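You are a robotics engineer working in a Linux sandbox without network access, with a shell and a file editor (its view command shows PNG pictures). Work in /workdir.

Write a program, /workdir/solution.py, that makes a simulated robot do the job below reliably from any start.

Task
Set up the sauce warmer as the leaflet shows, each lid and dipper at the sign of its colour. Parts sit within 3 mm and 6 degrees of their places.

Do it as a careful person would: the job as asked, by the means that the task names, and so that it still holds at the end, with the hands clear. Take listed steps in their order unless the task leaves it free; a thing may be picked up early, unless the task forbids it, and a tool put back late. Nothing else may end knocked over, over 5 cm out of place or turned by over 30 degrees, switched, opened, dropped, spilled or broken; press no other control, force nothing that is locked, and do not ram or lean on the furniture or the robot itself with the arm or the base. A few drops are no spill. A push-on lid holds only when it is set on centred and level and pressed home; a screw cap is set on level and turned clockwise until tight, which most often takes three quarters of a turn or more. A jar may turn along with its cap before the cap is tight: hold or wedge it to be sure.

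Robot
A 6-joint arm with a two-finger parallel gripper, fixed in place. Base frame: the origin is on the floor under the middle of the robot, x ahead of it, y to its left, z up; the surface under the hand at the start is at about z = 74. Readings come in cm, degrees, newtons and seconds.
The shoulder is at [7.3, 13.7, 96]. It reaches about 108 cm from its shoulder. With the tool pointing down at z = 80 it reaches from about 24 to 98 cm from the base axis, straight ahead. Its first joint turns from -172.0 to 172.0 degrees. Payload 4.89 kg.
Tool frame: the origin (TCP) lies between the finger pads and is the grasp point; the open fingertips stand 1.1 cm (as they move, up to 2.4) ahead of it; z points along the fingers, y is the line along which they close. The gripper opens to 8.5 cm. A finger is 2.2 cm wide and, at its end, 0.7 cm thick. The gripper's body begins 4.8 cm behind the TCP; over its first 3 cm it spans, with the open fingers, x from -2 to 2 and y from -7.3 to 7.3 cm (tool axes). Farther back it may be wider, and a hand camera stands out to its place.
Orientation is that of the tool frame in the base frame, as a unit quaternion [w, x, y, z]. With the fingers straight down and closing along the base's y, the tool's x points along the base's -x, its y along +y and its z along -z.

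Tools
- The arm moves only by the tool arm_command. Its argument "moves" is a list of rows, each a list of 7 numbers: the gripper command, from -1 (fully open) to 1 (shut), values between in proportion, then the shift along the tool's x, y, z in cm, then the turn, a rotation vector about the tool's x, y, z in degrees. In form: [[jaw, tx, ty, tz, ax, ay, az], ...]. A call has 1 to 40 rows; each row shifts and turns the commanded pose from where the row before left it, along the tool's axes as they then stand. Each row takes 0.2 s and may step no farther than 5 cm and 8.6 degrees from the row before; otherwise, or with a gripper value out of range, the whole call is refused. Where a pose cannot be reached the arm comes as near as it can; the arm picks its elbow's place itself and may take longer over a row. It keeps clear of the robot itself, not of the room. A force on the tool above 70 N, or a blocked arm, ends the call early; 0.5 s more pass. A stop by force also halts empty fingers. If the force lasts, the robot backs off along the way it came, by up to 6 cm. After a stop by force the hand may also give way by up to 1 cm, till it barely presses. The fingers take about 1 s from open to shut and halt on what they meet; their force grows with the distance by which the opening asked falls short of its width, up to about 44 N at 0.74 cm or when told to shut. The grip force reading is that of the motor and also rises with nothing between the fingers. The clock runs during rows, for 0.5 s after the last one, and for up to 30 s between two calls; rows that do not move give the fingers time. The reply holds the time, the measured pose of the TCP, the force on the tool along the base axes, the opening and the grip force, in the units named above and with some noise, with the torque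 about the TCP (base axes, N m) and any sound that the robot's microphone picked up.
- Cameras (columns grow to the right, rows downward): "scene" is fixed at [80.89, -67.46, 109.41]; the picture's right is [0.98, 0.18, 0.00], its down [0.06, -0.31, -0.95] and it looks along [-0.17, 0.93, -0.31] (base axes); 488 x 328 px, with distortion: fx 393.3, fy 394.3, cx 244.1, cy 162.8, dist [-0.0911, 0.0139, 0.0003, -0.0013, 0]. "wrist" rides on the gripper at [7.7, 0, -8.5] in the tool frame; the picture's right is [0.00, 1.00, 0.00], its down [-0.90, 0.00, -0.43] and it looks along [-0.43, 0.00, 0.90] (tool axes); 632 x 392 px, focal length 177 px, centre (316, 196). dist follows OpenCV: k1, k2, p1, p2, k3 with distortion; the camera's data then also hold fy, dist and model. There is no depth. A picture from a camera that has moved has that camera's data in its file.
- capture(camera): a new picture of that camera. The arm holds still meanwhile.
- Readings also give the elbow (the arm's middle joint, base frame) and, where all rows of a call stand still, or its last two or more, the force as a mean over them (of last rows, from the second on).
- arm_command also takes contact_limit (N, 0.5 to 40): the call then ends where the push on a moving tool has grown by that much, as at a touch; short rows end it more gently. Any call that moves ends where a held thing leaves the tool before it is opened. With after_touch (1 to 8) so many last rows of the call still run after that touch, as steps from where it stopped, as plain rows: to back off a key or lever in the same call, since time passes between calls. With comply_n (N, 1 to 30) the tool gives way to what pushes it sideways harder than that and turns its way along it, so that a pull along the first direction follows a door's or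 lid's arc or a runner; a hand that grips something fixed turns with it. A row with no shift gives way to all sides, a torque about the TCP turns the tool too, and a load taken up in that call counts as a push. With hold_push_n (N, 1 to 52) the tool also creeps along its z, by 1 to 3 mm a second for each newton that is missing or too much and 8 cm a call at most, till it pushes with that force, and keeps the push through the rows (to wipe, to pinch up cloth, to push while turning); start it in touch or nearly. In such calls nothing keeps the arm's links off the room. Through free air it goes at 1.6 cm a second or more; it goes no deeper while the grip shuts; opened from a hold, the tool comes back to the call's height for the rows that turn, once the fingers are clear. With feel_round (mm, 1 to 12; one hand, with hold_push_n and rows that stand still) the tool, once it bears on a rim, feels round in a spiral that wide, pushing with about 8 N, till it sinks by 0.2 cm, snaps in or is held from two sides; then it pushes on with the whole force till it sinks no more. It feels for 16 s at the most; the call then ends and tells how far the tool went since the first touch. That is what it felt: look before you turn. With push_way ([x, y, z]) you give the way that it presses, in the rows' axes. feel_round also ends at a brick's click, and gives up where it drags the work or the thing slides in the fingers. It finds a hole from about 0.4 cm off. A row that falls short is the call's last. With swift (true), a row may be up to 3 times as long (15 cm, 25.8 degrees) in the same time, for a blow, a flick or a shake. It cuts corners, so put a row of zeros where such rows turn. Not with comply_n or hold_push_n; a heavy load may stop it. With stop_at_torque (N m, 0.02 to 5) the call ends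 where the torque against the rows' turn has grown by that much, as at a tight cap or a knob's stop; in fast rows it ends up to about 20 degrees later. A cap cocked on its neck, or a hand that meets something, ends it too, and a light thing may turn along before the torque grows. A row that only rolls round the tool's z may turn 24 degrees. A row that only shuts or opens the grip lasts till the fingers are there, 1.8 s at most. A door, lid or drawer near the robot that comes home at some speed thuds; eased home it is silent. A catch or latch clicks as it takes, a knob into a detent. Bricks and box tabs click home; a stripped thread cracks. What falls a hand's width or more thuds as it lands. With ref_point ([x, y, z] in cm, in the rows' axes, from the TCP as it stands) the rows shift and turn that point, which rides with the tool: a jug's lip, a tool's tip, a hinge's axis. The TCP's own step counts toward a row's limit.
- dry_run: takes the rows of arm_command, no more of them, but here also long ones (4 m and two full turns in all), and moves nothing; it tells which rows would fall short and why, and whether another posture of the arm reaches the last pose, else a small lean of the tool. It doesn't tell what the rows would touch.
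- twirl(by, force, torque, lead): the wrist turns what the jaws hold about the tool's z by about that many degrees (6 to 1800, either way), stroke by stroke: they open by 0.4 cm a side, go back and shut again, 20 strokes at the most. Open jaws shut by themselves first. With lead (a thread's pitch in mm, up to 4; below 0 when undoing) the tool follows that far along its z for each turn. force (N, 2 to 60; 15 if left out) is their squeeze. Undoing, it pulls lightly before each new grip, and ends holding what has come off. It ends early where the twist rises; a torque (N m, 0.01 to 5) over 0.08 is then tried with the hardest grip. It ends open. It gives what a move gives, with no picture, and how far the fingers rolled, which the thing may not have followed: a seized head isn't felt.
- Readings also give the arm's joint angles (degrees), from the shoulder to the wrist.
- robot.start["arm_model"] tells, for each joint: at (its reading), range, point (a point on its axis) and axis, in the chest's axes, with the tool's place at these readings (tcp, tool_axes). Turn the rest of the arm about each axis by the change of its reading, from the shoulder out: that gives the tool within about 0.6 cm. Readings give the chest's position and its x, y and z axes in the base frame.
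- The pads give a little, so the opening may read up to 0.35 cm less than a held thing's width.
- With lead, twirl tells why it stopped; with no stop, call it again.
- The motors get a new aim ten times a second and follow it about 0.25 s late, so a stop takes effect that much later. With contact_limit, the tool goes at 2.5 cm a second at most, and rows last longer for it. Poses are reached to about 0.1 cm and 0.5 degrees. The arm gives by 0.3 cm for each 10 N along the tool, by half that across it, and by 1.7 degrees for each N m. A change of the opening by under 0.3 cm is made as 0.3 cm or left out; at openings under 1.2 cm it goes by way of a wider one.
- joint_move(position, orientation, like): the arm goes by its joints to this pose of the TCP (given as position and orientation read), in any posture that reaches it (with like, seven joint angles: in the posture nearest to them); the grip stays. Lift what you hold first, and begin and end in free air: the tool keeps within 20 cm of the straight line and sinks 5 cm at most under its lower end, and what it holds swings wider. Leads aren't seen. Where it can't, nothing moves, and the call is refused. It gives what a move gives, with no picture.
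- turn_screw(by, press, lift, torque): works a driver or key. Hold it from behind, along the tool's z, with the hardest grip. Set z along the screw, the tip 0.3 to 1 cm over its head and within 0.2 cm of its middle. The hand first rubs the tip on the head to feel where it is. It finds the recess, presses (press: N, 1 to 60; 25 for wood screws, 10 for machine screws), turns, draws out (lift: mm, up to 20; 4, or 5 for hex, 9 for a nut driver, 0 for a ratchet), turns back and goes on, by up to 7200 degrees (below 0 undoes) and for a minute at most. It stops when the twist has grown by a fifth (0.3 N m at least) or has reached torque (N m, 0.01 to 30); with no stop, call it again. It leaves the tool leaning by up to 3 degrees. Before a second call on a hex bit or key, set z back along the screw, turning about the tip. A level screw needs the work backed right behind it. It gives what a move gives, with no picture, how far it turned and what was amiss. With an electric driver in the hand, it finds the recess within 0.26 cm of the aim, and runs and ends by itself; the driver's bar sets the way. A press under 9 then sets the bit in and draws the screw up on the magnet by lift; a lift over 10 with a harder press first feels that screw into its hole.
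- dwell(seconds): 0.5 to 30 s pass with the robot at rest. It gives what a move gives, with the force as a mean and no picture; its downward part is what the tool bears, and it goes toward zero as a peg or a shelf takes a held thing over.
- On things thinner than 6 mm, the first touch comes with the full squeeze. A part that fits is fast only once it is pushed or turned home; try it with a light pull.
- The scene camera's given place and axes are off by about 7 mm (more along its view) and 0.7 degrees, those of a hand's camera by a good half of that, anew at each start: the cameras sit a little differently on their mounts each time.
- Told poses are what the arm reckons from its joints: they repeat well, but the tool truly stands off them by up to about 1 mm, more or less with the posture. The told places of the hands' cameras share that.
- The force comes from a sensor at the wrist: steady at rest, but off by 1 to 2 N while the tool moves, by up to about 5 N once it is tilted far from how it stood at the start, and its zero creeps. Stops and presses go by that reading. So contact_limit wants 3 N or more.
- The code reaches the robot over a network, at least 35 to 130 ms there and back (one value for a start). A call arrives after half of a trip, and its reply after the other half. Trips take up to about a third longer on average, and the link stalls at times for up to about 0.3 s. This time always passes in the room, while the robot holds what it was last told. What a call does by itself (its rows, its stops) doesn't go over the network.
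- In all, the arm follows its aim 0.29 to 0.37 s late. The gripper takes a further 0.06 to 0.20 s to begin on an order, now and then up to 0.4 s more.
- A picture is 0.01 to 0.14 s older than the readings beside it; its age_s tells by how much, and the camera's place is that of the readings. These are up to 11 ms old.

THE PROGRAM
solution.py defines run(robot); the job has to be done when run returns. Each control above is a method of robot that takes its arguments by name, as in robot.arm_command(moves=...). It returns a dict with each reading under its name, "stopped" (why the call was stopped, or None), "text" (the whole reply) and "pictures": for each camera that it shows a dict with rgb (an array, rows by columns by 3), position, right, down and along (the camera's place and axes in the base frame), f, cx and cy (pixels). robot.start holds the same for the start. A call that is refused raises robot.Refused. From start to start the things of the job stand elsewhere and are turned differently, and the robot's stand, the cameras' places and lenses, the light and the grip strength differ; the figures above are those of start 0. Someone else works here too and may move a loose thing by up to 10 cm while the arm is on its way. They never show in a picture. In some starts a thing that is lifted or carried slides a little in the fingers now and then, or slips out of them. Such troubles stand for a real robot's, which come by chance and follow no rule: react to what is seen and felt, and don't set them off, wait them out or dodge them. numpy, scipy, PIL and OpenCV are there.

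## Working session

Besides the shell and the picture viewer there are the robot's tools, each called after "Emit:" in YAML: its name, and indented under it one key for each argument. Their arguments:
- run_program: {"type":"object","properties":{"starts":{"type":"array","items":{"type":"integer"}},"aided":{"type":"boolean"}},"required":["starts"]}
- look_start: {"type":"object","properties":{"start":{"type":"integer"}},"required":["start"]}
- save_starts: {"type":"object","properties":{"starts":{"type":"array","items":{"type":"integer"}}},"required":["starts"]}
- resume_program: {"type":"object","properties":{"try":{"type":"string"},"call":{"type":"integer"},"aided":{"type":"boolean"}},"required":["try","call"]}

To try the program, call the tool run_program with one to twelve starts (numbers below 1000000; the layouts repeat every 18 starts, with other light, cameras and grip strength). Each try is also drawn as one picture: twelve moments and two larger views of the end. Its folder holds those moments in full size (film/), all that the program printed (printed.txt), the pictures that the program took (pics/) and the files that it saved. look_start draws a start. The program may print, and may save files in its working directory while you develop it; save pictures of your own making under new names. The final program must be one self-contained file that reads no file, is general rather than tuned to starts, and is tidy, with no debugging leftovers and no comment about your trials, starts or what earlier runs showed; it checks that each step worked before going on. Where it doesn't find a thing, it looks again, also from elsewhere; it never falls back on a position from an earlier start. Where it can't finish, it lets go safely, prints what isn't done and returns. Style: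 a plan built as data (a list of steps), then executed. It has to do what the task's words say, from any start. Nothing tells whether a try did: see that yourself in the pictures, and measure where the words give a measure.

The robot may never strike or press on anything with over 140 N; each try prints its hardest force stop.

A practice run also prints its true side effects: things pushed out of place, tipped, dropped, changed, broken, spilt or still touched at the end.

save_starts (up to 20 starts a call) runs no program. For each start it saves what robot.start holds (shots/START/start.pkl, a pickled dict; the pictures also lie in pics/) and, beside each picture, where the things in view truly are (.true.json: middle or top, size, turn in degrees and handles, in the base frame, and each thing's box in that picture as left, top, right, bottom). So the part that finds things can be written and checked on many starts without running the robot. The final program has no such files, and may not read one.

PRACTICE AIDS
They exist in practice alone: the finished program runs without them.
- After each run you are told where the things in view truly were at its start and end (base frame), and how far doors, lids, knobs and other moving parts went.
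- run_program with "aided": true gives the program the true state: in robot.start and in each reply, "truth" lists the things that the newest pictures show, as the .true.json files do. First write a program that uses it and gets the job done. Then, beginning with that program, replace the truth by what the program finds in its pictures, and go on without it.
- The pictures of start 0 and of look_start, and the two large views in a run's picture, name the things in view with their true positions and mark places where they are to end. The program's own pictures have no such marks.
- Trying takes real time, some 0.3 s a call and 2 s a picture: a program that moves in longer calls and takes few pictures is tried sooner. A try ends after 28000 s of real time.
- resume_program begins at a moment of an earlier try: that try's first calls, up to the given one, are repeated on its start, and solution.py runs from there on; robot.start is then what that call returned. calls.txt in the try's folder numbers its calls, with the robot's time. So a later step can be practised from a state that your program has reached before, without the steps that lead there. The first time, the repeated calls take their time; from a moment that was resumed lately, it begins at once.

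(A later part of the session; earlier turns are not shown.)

```bash
cd /workdir; cat src/g_world.py
```

```text
# ---------------------------------------------------------------------------------- planning

AMPLE = 3.0         # clearances beyond this are not told apart
BACK_OFF = 6.0      # from here, along its axis, the tool goes straight in to a grasp
HOVER = 1.0         # a part is lined up this far over the mouth of its seat
TOUCH = 0.4         # the fingertips feel their way down from this high
LINK_RADIUS = 6.0
AWKWARD = 4.5       # from this cost of a transfer on, a detour is worth a thought
REGRASP = 1.2       # the cost of putting a part down and taking it anew


@dataclass(eq=False)
class Thing:
    kind: Kind
    pose: np.ndarray
    place: np.ndarray = None        # where it sits in the frame of the warmer's base, once it does
    lost: bool = False              # it is no longer at its pose

    @property
    def middle(self):
        return moved(self.pose, self.kind.shape.middle)


@dataclass(frozen=True, eq=False)
class Transfer:
    """A part's pose and its goal, each turned as suits the grasp."""
    cost: float
    thing: Thing
    grasp: Grasp
    source: np.ndarray
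    goal: np.ndarray


def raised(pose, by):
    return shift(0, 0, by) @ pose


def way_in(pose, grasp):
    """The corners of the tool's way to a grasp of a part at a pose."""
    tool = pose @ grasp.first
    beside = tool @ shift(grasp.sidle, 0, 0)
    return [beside @ shift(0, 0, -BACK_OFF), beside, tool]


def lowest(shape, pose):
    return moved(pose, shape.outline)[:, 2].min()


def tipped(shape, rest, grasp):
    """The pose from which a part sinks into a rest: just over it and, if the hand would lie too flat, tipped up."""
    lean = swing((rest @ grasp.tool)[:3, 2], -Z)
    turn = unit(lean) * min(norm(lean) - 45, 50) * (norm(lean) > 65)
    pose = nudged(rest, turn=turn, about=moved(rest, shape.middle))
    return raised(pose, lowest(shape, rest) + 2 * TOUCH - lowest(shape, pose))


def clearance(balls, bodies):
    """The least distance from balls (rows of x, y, z, radius) to (shape, pose) bodies."""
    least = AMPLE
    low, high = (balls[:, :3] - balls[:, 3:]).min(0), (balls[:, :3] + balls[:, 3:]).max(0)
    for shape, pose in bodies:
        middle = moved(pose, shape.middle)
        if norm(middle - np.clip(middle, low, high)) < shape.radius + least:
            local = (balls[:, :3] - pose[:3, 3]) @ pose[:3, :3]
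            near = np.maximum(shape.bounds[0] - local, local - shape.bounds[1]).max(1) < least + balls[:, 3]
            if near.any():
                least = min(least, (shape.distance(local[near]) - balls[near, 3]).min())
    return least


def risk(room):
    """The cost of working with some clearance."""
    return 5 * ramp(room, 1.3, 0) ** 2 if room > 0.12 else np.inf


def placed(balls, poses):
    return np.vstack([np.c_[moved(pose, balls[:, :3]), balls[:, 3]] for pose in poses])


class World:
    """What stands where, and the grasps and routes that keep clear of it."""

    def __init__(self, links):
        self.links, self.things, self.stands = links, [], {}
        self.board = shift(0, 0, TABLE_HEIGHT + BOARD_THICKNESS)
        self.furniture = []
        self.load = self.grasp = None       # the thing in the hand, which is not among the things
        self.shunned = []                   # tool poses at which the present step has failed
        self.pedestal = blocks((0, 0, 34, 27, 0, 80), (6, 0, 17, 17, 80, 104))

    def bodies(self, *but):
        return ([(thing.kind.shape, thing.pose) for thing in self.things if thing not in but and not thing.lost]
                + [stand for thing, stand in self.stands.items() if not (thing.lost and thing.kind.name == "leaflet")])

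    def obstacles(self, *but):
        """All that the hand could hit; the robot's own pedestal comes last."""
        return [*self.bodies(*but), *((shape, self.board) for shape in self.furniture),
                (self.pedestal, np.eye(4))]

    def room_at(self, point):
        """How far a point is from the nearest thing."""
        return clearance(np.array([[*point, 0]]), self.bodies())

    @property
    def carried(self):
        """The shape in the hand and its pose in the tool's frame, if there is one."""
        return self.load and (self.load.kind.shape, inverse(self.grasp.tool))

    def riders(self, thing):
        """The things that go along when one moves."""
        return [other for other in self.things if thing.kind.name == "base" and other.place is not None]

    def relocate(self, thing, pose):
        change = pose @ inverse(thing.pose)
        for other in [thing, *self.riders(thing)]:
            other.pose = change @ other.pose
        if thing.kind.name == "leaflet":
            self.stands[thing] = thing.kind.stand, pose

    def hand_clearance(self, poses, opening, bodies, load=None):
        """The clearance of the hand, of a (shape, pose) load in it and of the arm at tool poses."""
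        solved = [self.links.solve(pose) for pose in poses]
        if min(room for room, _, _ in solved) < 0:
            return -1.0
        balls = hand_balls(round(opening, 1))
        if load:
            balls = np.vstack([balls, np.insert(moved(load[1], load[0].outline), 3, 0.1, axis=1)])
        links = np.insert(np.vstack([points for _, _, points in solved]), 3, LINK_RADIUS, axis=1)
        return min(clearance(placed(balls, poses), bodies), clearance(links, bodies[:-1]))

    def hidden(self, thing, pose, grasp):
        """How much of the lower end of a held part the hand and other things hide from the camera."""
        outline, tool = thing.kind.shape.outline, pose @ grasp.tool
        eye = moved(tool, CAMERA_IN_TOOL[:3, 3])
        points = moved(pose, outline[outline[:, 2] < 3.5][::3])
        hidden = np.zeros(len(points), bool)
        for shape, at in [(hand_shape(grasp.width), tool), *self.bodies(thing)]:
            if norm(moved(at, shape.middle) - pose[:3, 3]) < shape.radius + 15:
                hidden |= shape.hides(moved(inverse(at), points), moved(inverse(at), eye))
        return hidden.mean()

    def cheapest(self, poses, grasp, rate, near, limit):
        """(cost, pose) for the pose of a part at which a grasp is best, or None."""
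        roll_now, ranked, best = self.links.solve(near)[1], [], None
        for pose in poses:
            tool = pose @ grasp.tool
            lean = angle_between(tool[:3, 2], -Z)
            room, roll, _ = self.links.solve(tool) if lean < 70 else (0, 0, 0)
            if room > 0:
                failures = sum(np.less(gap(tool, other), (5, 25)).all() for other in self.shunned)
                ranked.append((lean / 50 + ramp(room, 4, 0) + abs(roll - roll_now) / 500 + failures, pose))
        for cost, pose in sorted(ranked, key=lambda pair: pair[0]):
            if cost >= limit:
                break
            cost += rate(pose)
            if cost < limit:
                limit, best = cost, (cost, pose)
        return best

    def landed(self, thing, pose):
        """A pose of a part, raised or lowered till it is just over what lies under it."""
        points, fall = moved(pose, thing.kind.shape.points), AMPLE
        for shape, at in self.obstacles(thing):
            enter, leave = shape.crossings(shape.solids, moved(inverse(at), points), -at[2:3, :3])
            fall = enter.min(where=(leave > enter) & (enter > -0.4), initial=fall)
        return raised(pose, 0.2 - fall)

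    def way_out(self, thing, pose, grasp):
        """The corners of the tool's way as it lifts a part."""
        if grasp.wedging:
            return [*(pose @ tool for tool in grasp.wedging[1:]), raised(pose @ grasp.tool, 5)]
        stages = [pose]
        if grasp.rearing:
            pivot, up = grasp.rearing
            turn = swing(pose[:3, :3] @ up, Z) / 6
            for _ in range(6):
                stages.append(self.landed(thing, nudged(stages[-1], turn=turn, about=moved(stages[-1], pivot))))
        return [stage @ grasp.tool for stage in (*stages[1:], raised(stages[-1], 2), raised(stages[-1], 4))]

    def pick_clearance(self, thing, grasp, pose):
        own, (far, beside, tool) = [(thing.kind.shape, pose)], way_in(pose, grasp)
        way = [tool, beside, beside @ shift(0, 0, -2), beside @ shift(0, 0, -4), far]
        balls = hand_balls(round(grasp.opening, 1))
        if (placed(balls, [tool])[:, 2].min() + grasp.grounded < self.board[2, 3] - BOARD_THICKNESS
                or clearance(placed(balls, way), own) < min(0.15, (grasp.opening - grasp.width) / 4)):
            return -1.0
        out, obstacles = self.way_out(thing, pose, grasp), self.obstacles(thing)
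        ways = [*way, self.above(far, far[2, 3] + 4)], [*out, raised(out[-1], 3)]
        return min(self.hand_clearance([raised(tool, TOUCH * grasp.grounded) for tool in tools], opening, obstacles)
                   for tools, opening in zip(ways, (grasp.opening, grasp.width)))

    def way_up(self, start, pose):
        """The tool's way as it lifts its load from a pose; from under other things, it first draws it aside."""
        shape, bodies = self.load.kind.shape, self.bodies()
        way, balls = self.way_out(self.load, pose, self.grasp), np.insert(moved(pose, shape.outline), 3, 0, axis=1)

        def headroom(offset):
            return min(0.6, clearance(placed(balls, [shift(offset + z * Z) for z in np.arange(2.5, 14, 0.5)]), bodies))

        def room(offset):
            tools = [*line(raised(start, 1), shift(offset + Z) @ start, 1), *(shift(offset) @ tool for tool in way)]
            return min(headroom(offset), 0.1 + self.hand_clearance(tools, self.grasp.width, self.obstacles(),
                                                                   self.carried)) - 0.03 * norm(offset)
        if headroom(0 * X) < 0.4 and not self.load.kind.heavy:
            offset = max((far * side for far in (1.5, 3, 5, 8) for side in ring(12)), key=room)
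            if room(offset) > headroom(0 * X):
                return [raised(start, 1), shift(offset + Z) @ start, *(shift(offset) @ tool for tool in way)]
        return way

    def place_clearance(self, thing, grasp, goal):
        if thing.kind.heavy and grasp.rearing:
            return self.pick_clearance(thing, grasp, goal)
        tool = raised(goal @ grasp.tool, thing.kind.drop)
        way = [tool @ shift(0, 0, -by) for by in (0, 2, 4, BACK_OFF)] + [raised(tool, by) for by in (2, 5, 9)]
        allowance = 1.0 if thing.kind.drop else 0.0     # these fingertips end just over the plate
        return min(self.hand_clearance(way[:1], grasp.opening, self.obstacles(thing)) * (1 + 5 * allowance),
                   self.hand_clearance(way[1:], grasp.opening, self.obstacles(thing)))

    def best_source(self, thing, grasp, source, near, limit, leeway=0.0):
        if grasp.grounded and not thing.kind.heavy and abs(source[2, 2]) > 0.5:
            return None
        return self.cheapest(thing.kind.equivalents(source), grasp,
                             lambda pose: risk(self.pick_clearance(thing, grasp, pose) + leeway), near, limit)

    def best_goal(self, thing, grasp, goals, near, limit=np.inf):
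        def rate(goal):
            cost = risk(self.place_clearance(thing, grasp, goal))
            return cost if cost > limit else cost + 4 * ramp(
                self.hidden(thing, raised(goal, thing.kind.entry + HOVER / 2), grasp), 0.35, 0.9)
        return self.cheapest(goals, grasp, rate, near, limit)

    def transfer(self, thing, source, goals, near, limit=np.inf, picks=None, makeshifts=False):
        """The best way to take a part from a pose to one of some others, or None.

        If the grasps that are clear there are known, picks gives the best source for each.
        """
        best = None
        for grasp in sorted(picks or thing.kind.grasps, key=lambda grasp: grasp.cost):
            if not goals or grasp.cost >= limit or grasp.makeshift > makeshifts:
                continue
            pick = picks[grasp] if picks else self.best_source(thing, grasp, source, near, limit - grasp.cost)
            put = pick and self.best_goal(thing, grasp, goals, pick[1] @ grasp.tool, limit - grasp.cost - pick[0])
            if put:
                limit = grasp.cost + pick[0] + put[0]
                best = Transfer(limit, thing, grasp, pick[1], put[1])
        return best

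    def free_spots(self, thing):
        """Places on the board with room round them, those in easy reach first."""
        if thing.kind.heavy:
            return [self.stands[thing][1]]
        spots, bodies = [], self.bodies(thing)
        for x, y in itertools.product(range(-39, 40, 3), range(-12, 13, 2)):
            spot = self.board @ shift(x, y, 0)
            room = min(10, *(BOARD_SIZE / 2 + 2 - np.abs([x, y])),
                       *(shape.distance(moved(inverse(pose), [spot[:3, 3] + Z]))[0] for shape, pose in bodies))
            spots.append((abs(norm((spot[:3, 3] - self.links.shoulder)[:2]) - 55) / 8 - room, spot))
        chosen = []
        for _, spot in sorted(spots, key=lambda pair: pair[0]):
            if len(chosen) < 4 and all(gap(spot, other)[0] > 10 for other in chosen):
                chosen.append(spot)
        return chosen

    def resting_poses(self, thing, turn, spot):
        """Poses, headed every way, in which a part can lie at a spot without touching anything."""
        if thing.kind.heavy:
            return thing.kind.equivalents(spot)
        shape, pose = thing.kind.shape, spin(turn)
        pose = shift(-moved(pose, shape.middle) * (1, 1, 0) - lowest(shape, pose) * Z) @ pose
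        poses = [spot @ spin(yaw * Z) @ pose for yaw in range(0, 360, 20)]
        return [pose for pose in poses
                if clearance(np.insert(moved(pose, shape.outline), 3, 0, axis=1), self.bodies(thing)) > 1.5
                and (abs(moved(inverse(self.board) @ pose, shape.outline)[:, :2]) < BOARD_SIZE / 2).all()]

    def stand_up(self, thing, source, spot, near, limit, picks=None):
        """The best transfer that leaves a part upright at a spot, or None."""
        for tilt in thing.kind.steady:
            goals = self.resting_poses(thing, -tilt * Y, spot)
            if transfer := self.transfer(thing, source, goals, near, limit, picks, makeshifts=True):
                return transfer
        return None

    def lay_down(self, thing, rest, near, limit, picks):
        """The best transfer that leaves a part lying in a rest, or None."""
        best = None
        for grasp, pick in picks.items():
            goal = tipped(thing.kind.shape, rest, grasp)
            if transfer := self.transfer(thing, thing.pose, [goal], near, limit, {grasp: pick}, makeshifts=True):
                best, limit = transfer, transfer.cost
        return best

    def lying_poses(self, thing, spot):
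        """Poses in which a fallen part can be laid at a spot; one that can roll stays rolled as it is."""
        turn = max(thing.kind.tumbles[:None if thing.kind.symmetry == 1 else 1],
                   key=lambda turn: spin(turn)[2, :3] @ thing.pose[2, :3])
        return self.resting_poses(thing, turn, spot) if thing.pose[2, 2] < 0.9 else []

    def next_move(self, things, goals, near, leeway=0.0):
        """The transfer of one of some parts to a goal or, if that is awkward, to a free spot; or None.

        There the part is stood up or, if it has fallen, only laid as suits the grasp after that.
        A way by several moves costs what the worst of them does. With some leeway, the fingers may
        brush other things as they go for the part.
        """
        best, limit, stops = None, np.inf, []
        for thing in things:
            if transfer := self.transfer(thing, thing.pose, goals, near, limit):
                best, limit = transfer, transfer.cost
        for thing in things if limit > AWKWARD else []:
            picks = {grasp: pick for grasp in thing.kind.grasps
                     if (pick := self.best_source(thing, grasp, thing.pose, near, limit, leeway))}
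            stops += [(thing, picks, spot) for spot in self.free_spots(thing) if picks]
        for thing, picks, spot in stops:
            if transfer := self.stand_up(thing, thing.pose, spot, near, limit - REGRASP, picks):
                upright = nudged(transfer.goal, turn=swing(transfer.goal[:3, 2], Z))
                then = self.transfer(thing, upright, goals, near)
                cost = max(transfer.cost, then.cost if then else 2 * AWKWARD) + REGRASP
                best, limit = (transfer, cost) if cost < limit else (best, limit)
        for rank, (thing, picks, spot) in enumerate(stops):
            for rest in self.lying_poses(thing, spot) if limit > 2 * AWKWARD or not rank else []:
                most = limit - 2 * REGRASP
                transfer = self.lay_down(thing, rest, near, most, picks)
                if then := transfer and (self.transfer(thing, rest, goals, near, most)
                                         or self.stand_up(thing, rest, spot, near, most)):
                    best, limit = transfer, max(transfer.cost, then.cost) + 2 * REGRASP
        return best

    def traverse(self, start, goal, bulge):
        """Poses a row apart, on a line or (with a bulge) on an arc round the shoulder.

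        The wrist turns the way in which its last joint has room. A heavy load keeps its slope as it does.
        """
        ends = np.array([start[:3, 3], goal[:3, 3]]) - self.links.shoulder
        bearings, radii = np.degrees(np.arctan2(ends[:, 1], ends[:, 0])), norm(ends[:, :2])
        (yaw, lean), (last_yaw, last_lean) = yaw_and_lean(start), yaw_and_lean(goal)
        turn = bearings[1] - bearings[0] - (self.links.solve(goal)[1] - self.links.solve(start)[1])
        turn += wrapped(last_yaw - yaw - turn)
        length = norm(ends[1] - ends[0]) * (1.3 if bulge else 1) + 2 * abs(bulge)
        count = int(max(length / 3.5, (abs(turn) + norm(last_lean - lean)) / 7.5)) + 1
        poses, swivel = [], turn * Z * bool(self.load and self.load.kind.heavy)
        for part in np.arange(1, count + 1) / count:
            mix = np.array([1 - part, part])
            radius = mix @ radii + bulge * np.sin(np.pi * part)
            at = moved(spin(mix @ bearings * Z), (radius, 0, mix @ ends[:, 2])) if bulge else mix @ ends
            leans = moved(spin(part * swivel), lean), moved(spin((part - 1) * swivel), last_lean)
            poses.append(tool_pose(at + self.links.shoulder, yaw + part * turn, mix @ leans))
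        return poses

    def above(self, pose, height):
        """A tool pose straight over one or back along its axis, as near to a height as can be reached."""
        rise = height - pose[2, 3]
        options = (option for by in [rise, *np.arange(rise - 1, 0, -1), 0]
                   for option in (raised(pose, by), pose @ shift(0, 0, by / pose[2, 2])))
        return next((option for option in options if self.links.solve(option)[0] > 0), pose)

    def routes(self, start, goal, opening, bodies, load=None):
        """Lists of poses that lead over everything to a goal; a load stays as low as is safe."""
        margin, floor = (2.0, min(start[2, 3], goal[2, 3])) if load else (2.5, max(start[2, 3], goal[2, 3]))

        def least_height(pose, low):
            return next((height for height in np.arange(low, floor + 38, 1.5) if self.hand_clearance(
                [self.above(pose, height)], opening, bodies, load) > margin), np.inf)
        for rise, bulge in itertools.product((0, 5, 12, 20), (0, 1, 10, -10)):
            poses = [start, *self.traverse(start, goal, bulge)]
            lows = np.maximum(floor + rise, [start[2, 3], *[0] * (len(poses) - 2), goal[2, 3]])
            least = np.array([*map(least_height, poses, lows)])
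            if np.isfinite(least).all():
                apart = abs(np.subtract.outer(*[np.arange(len(poses))] * 2))
                heights = (least - 2.5 * np.maximum(apart - 1, 0)).max(1)
                heights = np.minimum(np.maximum.accumulate(heights), np.maximum.accumulate(heights[::-1])[::-1])
                across = [*map(self.above, poses, heights)]
                across[1:] = [pose for a, b in itertools.pairwise(across) for pose in line(a, b, 4.6)]
                if all(self.hand_clearance(across[k:k + 4], opening, bodies, load) > 0.7 * margin
                       for k in range(0, len(across), 4)):
                    yield [*line(start, across[0]), *across, *line(across[-1], goal), goal]
```

```bash
cd /workdir; cat src/m_worker.py src/p_plan.py src/r_run.py
```

```text
# ---------------------------------------------------------------------------------- handling

SQUEEZE = 0.8       # the fingers are told to close this much farther than the part is wide
ATTEMPTS = 24
TOLERANCE = (0.35, 6.0)     # a part seen farther off its place is taken and put in again


class Worker:
    """Carries out the steps of a plan."""

    def __init__(self, robot, plan):
        self.arm, self.plan = Arm(robot), plan
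        self.world = World(self.arm.links)
        self.scout = Scout(self.arm, self.world)

    def part_at(self, step):
        """The thing that sits at a step's place, or None."""
        return next((thing for thing in self.world.things
                     if thing.place is not None and not thing.lost and gap(thing.place, step.place)[0] < 0.01), None)

    def carriers(self, step):
        return [self.part_at(other) for other in self.plan if other.name in step.onto and self.part_at(other)]

    def undone(self):
        return list(itertools.filterfalse(self.part_at, self.plan))

    def go_to_work(self, ready, *then):
        """Takes the hand to where it is ready to go on to some poses; a retry will shun the last of them."""
        self.world.shunned.append(then[-1])
        travel(self.arm, self.world, ready, then)

    def tool_for(self, pose, over=0.0):
        """The tool's pose that holds the load some way over a pose."""
        return raised(pose @ self.world.grasp.tool, over)

    def holds(self):
        """Whether something keeps the fingers from closing as far as they are told to."""
        return self.arm.opening > max(self.world.grasp.width - SQUEEZE, 0) + 0.15

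    def pick(self, transfer):
        """Goes to a part, looks at it from near by, grips it and lifts it."""
        arm, world, thing, grasp = self.arm, self.world, transfer.thing, transfer.grasp
        thing.pose = transfer.source
        arm.set_opening(grasp.opening)
        far, beside, tool = way_in(thing.pose, grasp)
        self.go_to_work(far, beside, *world.way_out(thing, thing.pose, grasp)[::-1], thing.pose @ grasp.tool)
        self.scout.confirm(thing, arm.look())
        far, beside, tool = way_in(thing.pose, grasp)
        over = TOUCH * grasp.grounded
        arm.glide((raised(far, over), 0.5), (raised(beside, over), 0.4), (raised(tool, over), 0.3), contact_limit=8)
        if gap(arm.pose, raised(tool, over))[0] > 0.4:
            arm.glide((far, 1))
            raise Missing([thing], "the fingers met something")
        if grasp.grounded:
            arm.glide((raised(tool, -0.8), 0.1), contact_limit=3)
        arm.set_opening(grasp.width - SQUEEZE)
        if thing.kind.heavy and grasp.rearing:
            grasp = dataclasses.replace(grasp, tool=inverse(thing.pose) @ arm.pose)
        world.things.remove(thing)
        world.load, world.grasp = thing, grasp
        thing.place = None
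        if not self.holds() or arm.opening > grasp.width + 0.4:
            self.release()
            raise Missing([thing], "the fingers did not close on it as they should")
        arm.glide(*[(pose, 0.5) for pose in world.way_up(thing.pose @ grasp.first, thing.pose)])
        self.check_hold(fresh=True)

    def glance(self):
        world = self.world
        if not self.holds():
            raise Trouble("it slipped out of the fingers")
        return Glance(world.grasp.profile or world.load.kind.shape, self.arm.look(), self.arm.pose, world.bodies())

    def check_hold(self, fresh=False):
        """Sees how the part now sits in the fingers; gives the view.

        The edges behind a part can mislead, so a slide counts only if a second view bears it out.
        """
        arm, world = self.arm, self.world
        held, glance = world.carried[1], self.glance()
        if world.load.kind.heavy:
            held = glance.fit(held, give=(0.5, 0.5, 0.5, 5, 5, 5), reaches=(10, 8, 6, 4, 3, 2, 1.5, 1.2))
        else:
            held = glance.fit(held, (0.1, 0.07, 0.02, 1.5, 1.5, 1.5)) if fresh else held
            first, slides = glance, [] if world.grasp.blind else glance.slides(held)
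            if likeliest_hold(held, slides, [first]) is not held:
                arm.glide((raised(arm.pose, 1.5), 0.5))
                glance = self.glance()
                held = likeliest_hold(held, slides + glance.slides(held), [first, glance])
        if glance.match(held).edges < 0.15 and world.load.kind.steady:
            raise BadHold("it is not to be seen in the fingers")
        world.grasp = dataclasses.replace(world.grasp, tool=inverse(held))
        glance.view.carried = [(world.load.kind.shape, arm.pose @ held)]
        return glance.view

    def release(self):
        """Opens the fingers and draws the hand back."""
        arm, world = self.arm, self.world
        world.load.pose = arm.pose @ inverse(world.grasp.tool)
        world.things.append(world.load)
        world.load = None
        arm.set_opening(world.grasp.opening)
        arm.glide((arm.pose @ shift(0, 0, -2), 0.4), (arm.pose @ shift(0, 0, -BACK_OFF), 1.5))

    def seat(self, step):
        """The step's place, shifted and turned as far as the parts that carry it force it off."""
        base, pose = self.scout.base.pose, self.scout.base.pose @ step.place
        due, found = [], []
        for carrier in self.carriers(step):
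            anchor = np.clip((inverse(carrier.place) @ step.place)[:3, 3], *carrier.kind.shape.bounds)
            due.append(moved(base @ carrier.place, anchor) * (1, 1, 0))
            found.append(moved(carrier.pose, anchor) * (1, 1, 0))
        if not due:
            return pose
        off = np.mean(found, 0) - np.mean(due, 0)
        return nudged(pose, unit(off) * max(norm(off) - self.scout.kinds[step.kind].play, 0),
                      swing(due[-1] - due[0], found[-1] - found[0]))

    def choose_goal(self, goals):
        best = self.world.best_goal(self.world.load, self.world.grasp, goals, self.arm.pose)
        if best is None:
            raise BadHold("as it is held, it cannot be put down there")
        return best[1]

    def aim(self, step, turned):
        """The part's goal, as a view shows both the part and its seat."""
        view = self.check_hold()
        self.scout.confirm(self.scout.base, view)
        for carrier in self.carriers(step):
            self.scout.refit(carrier, [view])
        return self.seat(step) @ turned

    def line_up(self, step, turned):
        """Brings the part just over its seat; gives its goal."""
        kind = self.world.load.kind
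        self.arm.glide((self.tool_for(self.aim(step, turned), kind.entry + HOVER / 2), 0.5))
        goal = self.aim(step, turned)
        foot = kind.shape.outline[kind.shape.outline[:, 2] < 0.01]
        self.arm.settle(self.tool_for(goal, kind.entry + HOVER / 2), moved(self.world.carried[1], foot))
        return goal

    def lower(self, goal):
        """Lowers the part until it touches, or as far as the fingers have room."""
        depth = (self.tool_for(goal, self.world.load.kind.drop or -0.4) - self.arm.pose)[2, 3]
        self.arm.glide((raised(self.arm.pose, depth), 0.12), contact_limit=4)

    def is_home(self, goal):
        """Whether the part in the hand is down in its seat, by the arm's own reckoning."""
        kind = self.world.load.kind
        x, y, z = (self.arm.pose @ self.world.carried[1] - goal)[:3, 3]
        return np.hypot(x, y) < 0.4 and -0.5 < z - kind.drop < min(0.55 * kind.entry, 0.45)

    def insert(self, step):
        """Carries the part to the step's place, lowers it into its seat and lets it go."""
        arm, thing, kind = self.arm, self.world.load, self.world.load.kind
        goal = self.choose_goal(kind.equivalents(self.seat(step)))
        turned = inverse(self.seat(step)) @ goal
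        self.go_to_work(self.tool_for(goal, kind.entry + 2 * HOVER), self.tool_for(goal))
        for attempt in range(4):
            goal = self.line_up(step, turned)
            self.lower(goal)
            if attempt and not self.is_home(goal):
                arm.follow([arm.pose] * 3, hold_push_n=8, feel_round=3, push_way=(-Z @ arm.pose[:3, :3]).tolist())
                self.check_hold()
            elif not (arm.stopped or kind.drop):
                self.check_hold()
            if self.is_home(goal):
                self.release()
                thing.pose, thing.place = goal, step.place @ turned
                self.world.shunned.clear()
                return
            arm.glide((raised(arm.pose, (self.tool_for(goal, kind.entry + HOVER) - arm.pose)[2, 3]), 0.3))
        raise BadHold("it does not go into its seat")

    def set_down(self, goal):
        """Carries the part to a free spot, lowers it until it touches and leaves it there.

        A heavy part goes down in the reverse of the way in which it would come up.
        """
        arm, world, thing = self.arm, self.world, self.world.load

        def way_down():
            over = world.way_out(thing, goal, world.grasp) if thing.kind.heavy else [self.tool_for(goal, 2 * HOVER)]
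            return [*over[::-1], self.tool_for(goal)]
        self.go_to_work(*way_down())
        with contextlib.suppress(BadHold):
            self.check_hold()
        if thing.kind.heavy:
            arm.glide(*[(pose, 0.6) for pose in way_down()])
        else:
            arm.glide((self.tool_for(goal, HOVER), 0.5), (self.tool_for(goal, -HOVER), 0.12), contact_limit=4)
        self.release()
        self.scout.examine(thing, thing.pose, [])
        if thing.lost:
            raise Missing([thing], "it did not stay as it was put down")

    def put_aside(self):
        """Leaves the part in the hand at a free spot, upright if it can be."""
        world, thing = self.world, self.world.load
        for turn, spot in itertools.product([0 * X, *thing.kind.tumbles], world.free_spots(thing)):
            goals = [tipped(thing.kind.shape, rest, world.grasp) for rest in world.resting_poses(thing, turn, spot)]
            if best := world.best_goal(thing, world.grasp, goals, self.arm.pose):
                return self.set_down(best[1])
        raise Trouble("there is no spot to put it down")

    def is_at(self, thing, place):
        off, middle = inverse(self.scout.base.pose @ place) @ thing.pose, thing.kind.shape.middle
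        turn = norm(spin_of(off)) if thing.kind.symmetry else angle_between(off[:3, 2], Z)
        return norm(moved(off, middle) - middle) < TOLERANCE[0] and turn < TOLERANCE[1]

    def check_seat(self, thing, views):
        """A part counts as seated only while views, or in doubt nearer ones, show it in its place."""
        if not (self.scout.refit(thing, views, (0.1, 0.1, 0.05, 1, 1, 3)) and self.is_at(thing, thing.place)):
            self.scout.examine(thing, thing.pose, [])
        if not self.is_at(thing, thing.place):
            thing.place = None

    def fetch(self, step):
        """Picks up a part for the step or, if no grasp would bring it there well, moves it to where one will.

        A part that lies loose on the warmer or against it would be in the way of others, so it goes first.
        """
        world, kind, base = self.world, self.scout.kinds[step.kind], self.scout.base
        things = [thing for thing in world.things if thing.kind is kind and thing.place is None]
        warmer = [(base.kind.shape, base.pose)]
        things = [thing for thing in things if touches(kind.shape, thing.pose, warmer)][:1] or things
        goals = kind.equivalents(self.seat(step))
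        for leeway in (0, 0.25, 0.5):
            if transfer := world.next_move(things, goals, self.arm.pose, leeway):
                break
        else:
            raise Missing(things, "no grasp is clear")
        self.pick(transfer)
        if not any(transfer.goal is goal for goal in goals):
            self.set_down(transfer.goal)

    def attempt(self, step):
        if self.world.load and self.world.grasp.makeshift:
            raise BadHold("it is held in a makeshift way")
        if self.world.load:
            self.check_hold()
        else:
            self.fetch(step)
        if self.world.load:
            self.insert(step)
            view = self.arm.look()
            self.scout.refit(self.scout.base, [view])
            self.check_seat(self.part_at(step), [view])

    def inspect(self):
        """Looks at the warmer from all round and from above, and checks every part that is not under another."""
        scout, spot = self.scout, moved(inverse(self.world.board), self.scout.base.middle)
        views = [view for turn in (0, -60, -120, 180, 120, 60) for view in scout.look_at(spot, 27, turn, 25)]
        views += scout.look_at(spot, 33)
        scout.refit(scout.base, views)
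        done = list(filter(self.part_at, self.plan))
        for step in done:
            if not any(step.name in other.onto + other.over for other in done):
                self.check_seat(self.part_at(step), views)

    def find(self, thing):
        """Finds a lost thing again. It may have stayed in, or fallen into, a seat or a stand for its kind."""
        places = [step.place for step in self.undone() if step.kind == thing.kind.name]
        stands = [pose for shape, pose in self.world.stands.values() if shape is thing.kind.stand]
        self.scout.find_again(thing, [self.scout.base.pose @ place for place in places] + stands)
        thing.place = next((turned for place in places for turned in thing.kind.equivalents(place)
                            if self.is_at(thing, turned)), None)

    def recover(self, trouble):
        """Gets rid of a bad hold, and finds again what is no longer where it was."""
        world, load = self.world, self.world.load
        for thing in getattr(trouble, "things", []):
            thing.lost = True
        if load and not self.holds():
            self.release()
            load.lost = True
            if load.kind.heavy:
                self.find(self.scout.base)
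            self.find(load)
            self.inspect()
        elif load and isinstance(trouble, BadHold) and not world.grasp.wedging:
            self.put_aside()
        for thing in world.things * 2:
            if thing.lost:
                self.find(thing)

    def build(self):
        """Does the steps in their order, going back to any whose part has left its place."""
        attempts, step, trouble = collections.Counter(), self.plan[0], None
        while self.undone() and attempts[step] < ATTEMPTS:
            try:
                self.recover(trouble)
                trouble = None
                if self.undone():
                    step = step if self.world.load else self.undone()[0]
                    self.attempt(step)
                if not self.undone():
                    self.inspect()
            except Trouble as error:
                print(f"{step.name}: {error}")
                trouble = error
            attempts[step] += trouble.weight if trouble else 1

    def withdraw(self):
        """Leaves what is still in the hand on the board, and takes the hand up and clear."""
        with contextlib.suppress(Trouble):
            if self.world.load and self.holds():
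                self.put_aside()
        if not self.world.load or not self.holds():
            self.arm.set_opening(FULL_OPENING)
        rise = max(self.world.board[2, 3] + 30 - self.arm.pose[2, 3], 0)
        self.arm.glide((self.world.above(self.arm.pose, self.arm.pose[2, 3] + rise), 3))


# -------------------------------------------------------------------------------------- plan

@dataclass(frozen=True, eq=False)
class Step:
    """One part to put in its place, given in the frame of the warmer's base."""
    name: str
    kind: str
    place: np.ndarray
    onto: tuple = ()        # the steps whose parts carry this one; without any, the base does
    over: tuple = ()        # other steps whose parts it covers


def make_plan():
    """The leaflet's steps. Seen from the signs, its colours run yellow, green, red."""
    places = (("left", -PITCH, "yellow"), ("middle", 0, "green"), ("right", PITCH, "red"))
    plate_top = DECK + PANEL_HEIGHT + PLATE_THICKNESS
    pot_top = plate_top + RIM_THICKNESS
    return [
        *(Step(f"{side} candle", "candle", shift(x, CANDLE_Y, DECK)) for side, x, _ in places),
        Step("left panel", "panel", shift(-PANEL_X, CANDLE_Y, DECK)),
        Step("right panel", "panel", shift(PANEL_X, CANDLE_Y, DECK)),
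        Step("top plate", "plate", shift(0, CANDLE_Y, DECK + PANEL_HEIGHT), ("left panel", "right panel"),
             tuple(f"{side} candle" for side, _, _ in places)),
        *(Step(f"{side} pot", "pot", shift(x, CANDLE_Y, pot_top - POT_HEIGHT), ("top plate",))
          for side, x, _ in places),
        *(Step(f"{colour} lid", f"{colour} lid", shift(x, CANDLE_Y, pot_top - LID_PLUG), (f"{side} pot",))
          for side, x, colour in places),
        *(Step(f"{colour} dipper", f"{colour} dipper", shift(x, DIPPER_Y, DECK)) for _, x, colour in places),
        *(Step(f"{colour} sign", f"{colour} sign", shift(x, SIGN_Y, DECK)) for _, x, colour in places)]


def run(robot):
    plan = make_plan()
    worker = Worker(robot, plan)
    try:
        worker.scout.find_all(collections.Counter(step.kind for step in plan))
        worker.build()
    except (Trouble, robot.Refused) as error:
        print("giving up:", error)
    worker.withdraw()
    undone = [step.name for step in worker.undone()]
    print("not done: " + ", ".join(undone) if undone else "the warmer is set up")
```

```bash
cd /workdir; cat src/e_search.py
```

```text
SURE = 0.33         # from this support on, a thing counts as found


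def fit(shape, pose, views, others, give, reaches, axes=np.eye(3), pivot=None):
    """The pose near the given one at which the shape's edges meet those of the pictures.

    give tells how far it may be expected to shift along the axes and to turn about them, round
    the pivot or else its middle.
    """
    pivot = shape.middle if pivot is None else pivot
    frame = np.kron(np.eye(2), axes)
    stiffness = frame @ np.diag(1 / np.square(give, dtype=float)) @ frame.T
    total = np.zeros(6)
    for reach in reaches:
        edges = [view.edges_of(shape, pose, others) for view in views]
        for _ in range(3):
            matrix, vector = stiffness.copy(), -stiffness @ total
            for view, seen in zip(views, edges):
                if len(seen[0]):
                    rows, offsets, _ = edge_equations(view, pose, pivot, seen, reach)
                    matrix += rows.T @ rows / reach
                    vector += rows.T @ offsets / reach
            step = np.linalg.solve(matrix, vector)
            total += step
            pose = nudged(pose, step[:3], step[3:], moved(pose, pivot))
    return pose


@dataclass(frozen=True)
class Match:
    """How well pictures bear out a shape at a pose: its edges and its colours, each from 0 to 1."""
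    pose: np.ndarray
    edges: float
    colours: float
    shown: float        # how much of it the pictures would show, all added up

    @property
    def support(self):
        return self.edges * self.colours

    @property
    def merit(self):
        return self.support * self.shown ** 0.2


def match(shape, pose, views, others=()):
    met, count, agreed = 0.0, 0, collections.defaultdict(list)
    for view in views:
        points, tangents = view.edges_of(shape, pose, others)
        if len(points):
            offset, clear, _ = view.measure(moved(pose, points), tangents @ pose[:3, :3].T, 1.5)
            met += (clear * ramp(abs(offset), 1.4, 0.6)).sum()
            count += len(points)
        for colour, patch in shape.colours_at(pose).items():
            patch = patch[view.sees(patch, others)]
            if len(patch):
                agreed[colour] += list(sample(view.colours[colour], view.project(patch)[0][None])[0])
    coloured = min((np.mean(values) for values in agreed.values()), default=1.0)
    return Match(pose, met / (count + 10), ramp(coloured, 0.15, 0.65), count / len(shape.points))


def fitted(shape, guess, views, others, give, reaches=(4, 3, 2, 1.5, 1.2)):
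    return match(shape, fit(shape, guess, views, others, give, reaches), views, others)


class Glance:
    """A view of a part in the fingers. Its methods take and give the part's pose in the tool's frame.

    One view tells little about distance. But between the pads a part all but only slides straight
    up or down, under its weight or a push, and turns about the closing line.
    """

    def __init__(self, shape, view, tool, others):
        self.shape, self.view, self.tool, self.others = shape, view, tool, others
        self.plumb = spin(np.degrees(np.arctan2(-tool[2, 0], -tool[2, 2])) * Y)[:3, :3]     # its z is down
        self.tinge = view.tinge(shape.dyed[0]) if shape.dyed else None

    def match(self, held):
        return match(self.shape, self.tool @ held, [self.view], self.others)

    def fit(self, held, give, reaches=(2, 1.5, 1.2)):
        return inverse(self.tool) @ fit(self.shape, self.tool @ held, [self.view], self.others, give, reaches,
                                        self.tool[:3, :3] @ self.plumb, inverse(held)[:3, 3])

    def cover(self, held):
        """The pixels that the part's dyed block would cover, each as a vote by its colour.

        A face that is seen at a flat angle is a mirror: it need not show the colour at all.
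        """
        if not self.shape.dyed:
            return np.zeros(1)
        colour, middle, half = self.shape.dyed
        view, pose, votes = self.view, self.tool @ held @ shift(middle), []
        eye, corners = moved(inverse(pose), view.eye), half * [*itertools.product((-1, 1), repeat=3)]
        for axis in np.flatnonzero(abs(eye) > half):
            pixels, _ = view.project(moved(pose, corners[corners[:, axis] * eye[axis] > 0]))
            face = np.zeros(view.free.shape, np.uint8)
            face = cv2.fillConvexPoly(face, cv2.convexHull(np.int32(16 * pixels)), 1, shift=4) * view.free > 0
            squarely = ramp((abs(eye) - half)[axis] / norm(eye), 0.2, 0.5)
            votes.append(view.colours[colour][face] - squarely * (1 - self.tinge[face]))
        return 1.4 * np.concatenate(votes)

    def doubt(self, offsets, turn):
        """How much better than no slide a slide has to explain the pictures."""
        return 0.03 + 0.04 * np.hypot(norm(offsets @ self.plumb / (0.1, 0.3, 0.5)), turn / 5) ** 0.7

    def slides(self, held):
        """A few poses after a slide that is large enough to show plainly, all with strong edges."""
        view, pose = self.view, self.tool @ held
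        outline, tangents = view.edges_of(self.shape, pose, self.others)
        if not len(outline):
            return []
        some = slice(None, None, len(outline) // 60 + 1)
        outline, tangents = outline[some], tangents[some]
        before, _, across = view.directions(moved(pose, outline), tangents @ pose[:3, :3].T)
        grid = np.mgrid[-0.18:0.19:0.06, 0:1, -1.2:2.31:0.07][:, :, 0].T @ self.plumb.T
        offsets, angles, merits = grid.reshape(-1, 3), np.arange(-24, 24.1, 0.5), []
        for angle in angles:
            pixels, _ = view.project(moved(self.tool, moved(spin(angle * Y) @ held, outline) + offsets[:, None]))
            slope = norm(sample(view.tones, pixels + across / 2) - sample(view.tones, pixels - across / 2))
            merits.append(np.where(view.shows(pixels), np.tanh(slope / 0.1), 0.3).mean(1) - self.doubt(offsets, angle))
        merits = np.reshape(merits, (-1, *grid.shape[:2]))
        peaks = np.where(merits == ndimage.maximum_filter(merits, (11, 7, 13)), merits, -1).ravel()
        guesses = [shift(offsets[index % len(offsets)]) @ spin(angles[index // len(offsets)] * Y) @ held
                   for index in np.argsort(-peaks)[:4]]
        return [slid for slid in (self.fit(guess, (0.02, 0.05, 0.07, 1, 1.5, 1)) for guess in guesses)
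                if abs(((view.project(moved(self.tool @ slid, outline))[0] - before) * across).sum(1)).max() > 1.8]


def likeliest_hold(held, slides, glances):
    """Of a part's pose in the hand, give or take a pixel, and some after slides, the one best borne out.

    A slide gains nothing by merely taking weak edges out of sight.
    """
    def merit(options):
        matches = map(Glance.match, glances, options)
        return np.mean([found.edges * min(found.shown / shown, 1) + glance.cover(option).sum() / area
                        for glance, option, found in zip(glances, options, matches)])

    def merit_of_slide(slid):
        slide = slid @ inverse(held)
        return merit([slid] * len(glances)) - 1.5 * glances[0].doubt(slide[:3, 3], norm(spin_of(slide)))
    area, shown = max(len(glances[0].cover(held)), 300), max(glances[0].match(held).shown, 0.01)
    still = merit([glance.fit(held, (0.02, 0.02, 0.04, 0.3, 0.4, 0.3), [1.2]) for glance in glances])
    return max([slid for slid in slides if merit_of_slide(slid) > still], key=merit_of_slide, default=held)


def calibrate(mount, shape, pose, views):
    """Finds how the camera sits on the hand from views of one level shape; gives the shape's pose."""
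    stiffness = np.diag(1 / np.square([3, 3, 3, 0.001, 0.001, 10] + [0.5] * 6))
    for reach in (7, 6, 5, 4, 3, 2, 1.5, 1.2, 1.2):
        edges = [view.edges_of(shape, pose, ()) for view in views]
        for _ in range(4):
            matrix, vector = stiffness.copy(), np.zeros(12)
            for view, seen in zip(views, edges):
                rows, offsets, points = edge_equations(view, pose, shape.middle, seen, reach)
                axes, rate = view.camera[:3, :3], rows[:, :3]
                rows = np.c_[rows, -rate @ axes, -np.radians(np.cross(points - view.eye, rate)) @ axes]
                matrix += rows.T @ rows
                vector += rows.T @ offsets
            step = np.linalg.solve(matrix, vector)
            pose = nudged(pose, step[:3], step[3:6], moved(pose, shape.middle))
            mount.pose = mount.pose @ shift(step[6:9]) @ spin(step[9:])
    return pose


class Sweep:
    """Level slices through a region, each holding the edges and colours that views see there.

    Only what truly lies in a slice falls on the same cells from all views, so sliding a shape's
    level edges over the slices finds it without a first guess.
    """

    def __init__(self, views, frame, low, high, cell=0.25):
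        self.views, self.frame, self.cell = views, frame, cell
        x, y = np.meshgrid(*[np.arange(a, b, cell) for a, b in zip(low, high)])
        self.grid, self.slices = np.dstack([x, y, 0 * x]), {}

    def slice(self, level):
        if level not in self.slices:
            points = np.float32(moved(self.frame, self.grid + 2 * level * self.cell * Z))
            sums, weights = {}, 0.03
            for view in self.views:
                pixels, _ = view.project(points)
                ways = points - view.eye
                nearness = 120 * self.cell * ways[..., 2] / (ways ** 2).sum(-1)
                weight = np.float32(view.shows(pixels, 4) * np.square(nearness ** 2))
                layers = {name: sample(image, pixels) for name, image in view.colours.items()}
                layers["cos"], layers["sin"] = grain(sample(view.tones, pixels))
                for name, layer in layers.items():
                    sums[name] = sums.get(name, 0) + layer * weight
                weights += weight
            self.slices[level] = {name: cv2.GaussianBlur(layer / weights, (0, 0), 0.6)
                                  for name, layer in sums.items()}
        return self.slices[level]

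    def gather(self, name, points, weights, window):
        """For each cell of a window, the weighted mean of a layer at points laid out from it."""
        (top, bottom), (left, right) = window
        total = np.zeros((bottom - top, right - left), np.float32)
        cells = np.rint(points / self.cell / (1, 1, 2)).astype(int)
        for (x, y, level), weight in zip(cells.tolist(), weights.tolist()):
            row, column = max(top + y, 0), max(left + x, 0)
            part = self.slice(level)[name][row:max(bottom + y, 0), column:max(right + x, 0)]
            if part.size:
                covered = total[row - top - y:, column - left - x:][:len(part), :part.shape[1]]
                cv2.scaleAdd(part, weight, covered, covered)
        return total / len(points)

    def score(self, shape, lie, allowed):
        """The score at each allowed cell for a shape that lies in a given way over it."""
        whole = [(0, size) for size in allowed.shape]
        score = allowed * np.min([self.gather(colour, patch, np.ones(len(patch)), whole)
                                  for colour, patch in shape.colours_at(lie).items()], axis=0)
        score *= score > 0.2
        if score.any():
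            window = [(cells.min(), cells.max() + 1) for cells in np.nonzero(score)]
            eye = moved(inverse(lie), 500 * Z)
            points, tangents = shape.edges_from(eye)
            tangents = tangents @ lie[:3, :3].T
            keep = np.flatnonzero((abs(tangents[:, 2]) < 0.7) & ~shape.hides(points, eye))
            keep = keep[::len(keep) // 200 + 1]
            points, doubled = moved(lie, points[keep]), 2 * np.arctan2(tangents[keep, 1], tangents[keep, 0])
            score[tuple(slice(*span) for span in window)] *= (
                0.15 - self.gather("cos", points, np.cos(doubled), window)
                - self.gather("sin", points, np.sin(doubled), window))
        return score

    def guesses(self, shape, lies, count, taken=()):
        """The likeliest poses of a shape whose middle is not over a (shape, pose) body in taken."""
        allowed = np.ones(self.grid.shape[:2], bool)
        for body, pose in taken:
            local = moved(inverse(pose) @ self.frame, self.grid)
            if abs(pose[2, 2]) > 0.7:
                allowed &= ((local < body.bounds[0]) | (local > body.bounds[1]))[..., :2].any(-1)
        best, which = np.zeros(allowed.shape, np.float32), np.zeros(allowed.shape, int)
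        for index, lie in enumerate(lies):
            score = self.score(shape, lie, allowed)
            which[score > best] = index
            best = np.maximum(best, score)
        rows, columns = np.nonzero((best == ndimage.maximum_filter(best, 7)) & (best > 0.04))
        around = cv2.dilate(best, np.uint8(abs(np.hypot(*np.mgrid[-5:6, -5:6]) - 4.5) < 0.6))
        order = np.argsort((0.85 * around - best)[rows, columns])[:count]       # peaks before ridges
        return [self.frame @ shift(self.grid[row, column]) @ lies[which[row, column]]
                for row, column in zip(rows[order], columns[order])]

    def spots(self, colour):
        """The points at which several views agree on seeing a colour, the surest first."""
        ballots = [np.float32((view.free > 0) * (1.5 * view.colours[colour] - 0.5)) for view in self.views]
        points = [moved(self.frame, self.grid + z * Z) for z in np.arange(-1.5, 20, 2 * self.cell)]
        votes = ndimage.gaussian_filter([sum(sample(ballot, view.project(level)[0])
                                             for ballot, view in zip(ballots, self.views)) for level in points], 1)
        lumps, count = ndimage.label(votes > np.maximum(1.1, 0.8 * ndimage.maximum_filter(votes, (7, 15, 15))))
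        order = np.argsort(-ndimage.maximum(votes, lumps, np.arange(1, count + 1))) + 1 if count else []
        return [moved(self.frame, self.grid[0, 0] + (0, 0, -1.5) + self.cell * np.array([column, row, 2 * level]))
                for level, row, column in ndimage.center_of_mass(votes, lumps, order)]


def agreement(views, points, tangents):
    """For each row of edge points, how well views bear out that edges run through them."""
    total = np.zeros(len(points))
    for view, start in itertools.product(views, range(0, len(points), 600)):
        rows = slice(start, start + 600)
        pixels = view.project(points[rows])[0]
        x, y = np.moveaxis(unit(view.project(points[rows] + 0.05 * tangents[rows])[0] - pixels), -1, 0)
        cos, sin = np.moveaxis(sample(view.grain, pixels), -1, 0)
        total[rows] += (cos * (y * y - x * x) - sin * 2 * x * y).mean(1)
    return total


def likeliest(shape, poses, views, count):
    """Of an array of poses, the few that views bear out best, all different and none deep in the table."""
    some = slice(None, None, len(shape.points) // 70 + 1)
    points = shape.points[some] @ poses[:, :3, :3].swapaxes(1, 2) + poses[:, None, :3, 3]
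    above = points[..., 2].min(1) > TABLE_HEIGHT - 1
    poses, points = poses[above], points[above]
    scores = agreement(views, points, shape.tangents[some] @ poses[:, :3, :3].swapaxes(1, 2))
    for _ in range(count if above.any() else 0):
        best = scores.argmax()
        scores[norm(points[:, ::8] - points[best, ::8]).max(1) < 1.5] = -np.inf
        yield poses[best]


def poses_about(shape, spot, views):
    """The likeliest poses, turned any way, of a shape whose dyed block lies at a spot."""
    step = 40 / norm(shape.points - shape.dyed[1]).max()
    angles = [(yaw, tilt, roll - yaw) for tilt in np.arange(step / 2, 180, step) for roll in range(0, 360, 30)
              for yaw in np.arange(0, 360, step / np.sin(np.radians(tilt)))]
    poses = np.tile(shift(spot), (len(angles), 1, 1))
    poses[:, :3, :3] = Rotation.from_euler("ZXZ", angles, degrees=True).as_matrix()
    return likeliest(shape, poses @ shift(-shape.dyed[1]), sorted(views, key=lambda view: norm(view.eye - spot))[:5], 8)


def long_edges(views, near):
    """The ends of long straight edges that views agree on, within 25 cm of a point; the surest first."""
    heights, found = np.mgrid[0:22:0.4, 0:22:0.4].reshape(2, -1).T + TABLE_HEIGHT, []
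    parts = np.linspace(0, 1, 12)[:, None]
    for view in views:
        grey = cv2.normalize(view.tones.sum(2), None, 0, 255, cv2.NORM_MINMAX, cv2.CV_8U)
        for segment in cv2.createLineSegmentDetector().detect(grey)[0].reshape(-1, 2, 2):
            if norm(segment[1] - segment[0]) > 50 and view.shows(segment.mean(0), 3):
                rays = np.c_[(segment - view.centre) / view.focal, (1, 1)] @ view.camera[:3, :3].T
                ends = view.eye + rays * ((heights - view.eye[2]) / rays[:, 2])[..., None]
                ends = ends[norm(ends - near).max(1) < 25]
                if len(ends):
                    along = ends[:, 1:] - ends[:, :1]
                    scores = agreement(views, ends[:, :1] + parts * along, unit(along))
                    found.append((scores.max(), ends[scores.argmax()]))
    return [ends for _, ends in sorted(found, key=lambda pair: -pair[0])]


def poses_along(shape, ends, views):
    """The likeliest poses of a long sheet that has one of its long edges on the line through two points."""
    edge = shift(ends.mean(0)) @ spin(swing(X, ends[1] - ends[0]))
    rolled = np.array([edge @ spin(roll * X) for roll in range(0, 360, 5)])
    slid = np.array([shift(x, y, -shape.middle[2]) for x in np.arange(-12, 12.1, 0.5) for _, y, _ in shape.bounds])
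    return likeliest(shape, (rolled[rolled[:, 2, 2] > 0, None] @ slid).reshape(-1, 4, 4), views, 2)


def ways_to_lie(kind, turn, height):
    """Poses of a part at rest, headed every way, with its coloured spot over the origin."""
    shape, pose = kind.shape, spin(turn)
    spot = next(iter(shape.colours_at(pose).values())).mean(0)
    points = moved(pose, shape.outline)
    pose = shift(-spot[0], -spot[1], height - points[:, 2].min()) @ pose
    upright = abs(pose[2, 2]) > 0.999
    if kind.symmetry == 0:
        turns = [0] if upright else np.arange(0, 360, 30 if pose[2, 2] > 0.9 else 15)
    else:
        step = min(15, 40 / norm((points - spot)[:, :2]).max())
        turns = np.arange(0, 360 / kind.symmetry if upright else 360, max(step, 3))
    return [spin(angle * Z) @ pose for angle in turns]


def overlaps(shape, pose, others, taken, depth=0.25):
    """Whether a shape reaches into one of the other (shape, pose) bodies, or lies within a taken one."""
    def inside(point, body):
        return (np.minimum(point - body.bounds[0], body.bounds[1] - point) > -0.3).all()
    return (any(body.distance(moved(inverse(at) @ pose, shape.outline), 0).min() < -depth for body, at in others)
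            or any(inside(moved(inverse(at) @ pose, shape.middle), body) for body, at in taken))


def touches(shape, pose, others):
    """Whether a shape lies on or against one of the other (shape, pose) bodies, or all but."""
    points = moved(pose, np.vstack([shape.outline, shape.points]))
    return any(body.distance(moved(inverse(at), points), 0).min() < 0.65 for body, at in others)


def is_sound(shape, found, others, taken):
    return found.support > SURE and found.shown > 0.3 and not overlaps(shape, found.pose, others, taken, depth=0.4)


def fit_at_rest(kind, guess, sweep, others, give):
    """The match of a part that may be shifted and turned by give.

    If it all but stands upright, it does; and so for standing on the board or the table.
    """
    shape, views = kind.shape, sweep.views
    found = fitted(shape, guess, views, others, give)
    tilt = swing(found.pose[:3, 2], Z)
    if norm(tilt) > 14:
        return found
    upright = nudged(found.pose, turn=tilt, about=moved(found.pose, shape.middle))
    for floor in sweep.frame[2, 3] - np.array([0, BOARD_THICKNESS]):
        if abs(upright[2, 3] - floor) < 0.4:
            upright[2, 3], give = floor, (*give[:2], 0.01)
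    level = fitted(shape, upright, views, others, (*give[:3], 0.01, 0.01, 8), (3, 2, 1.5, 1.2))
    leans = kind.tumbles and np.radians(norm(tilt)) * shape.radius > 0.35 and found.support > level.support + 0.05
    return found if leans else level


def search(sweep, kind, rests, count, others, taken, along=()):
    """The matches of up to count parts of a kind that lie in one of the rests, the best first.

    The other bodies may hide a part, as may those along with it, whose poses are in its frame and
    which keep it from tilting.
    """
    shape, tilt, candidates, found = kind.shape, 0.5 if along else 8, [], []
    for turn, heights in rests:
        lies = [lie for height in heights for lie in ways_to_lie(kind, turn, height)]
        for guess in sweep.guesses(shape, lies, count + 2, taken):
            if not overlaps(shape, guess, others, taken, depth=0.25 * len(heights)):
                hiding = [*others, *((body, guess @ at) for body, at in along)]
                candidates.append(fit_at_rest(kind, guess, sweep, hiding, (1, 1, 0.2 * len(heights), tilt, tilt, 8)))
    for candidate in sorted(candidates, key=lambda candidate: -candidate.support):
        chosen = [(shape, other.pose) for other in found]
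        if len(found) < count and is_sound(shape, candidate, [*others, *chosen], [*taken, *chosen]):
            found.append(candidate)
    return found


PLAIN = 0.08        # a face without a mark has less contrast than this


def right_way_up(shape, pose, views):
    """The pose of a part, turned over if need be so that it has its mark where the views show one."""
    if not shape.mark:
        return pose
    points, facing = shape.mark

    def contrast(pose):
        at, way = moved(pose, points), pose[:3, :3] @ facing
        seen = [sample(view.tones, view.project(at)[0][None])[0].std(0).sum() for view in views
                if unit(view.eye - at.mean(0)) @ way >= 0.3 * norm(way)]
        return np.median(seen) if seen else PLAIN
    return max(pose, pose @ nudged(shift(shape.middle), turn=180 * Y) @ shift(-shape.middle), key=contrast)
```

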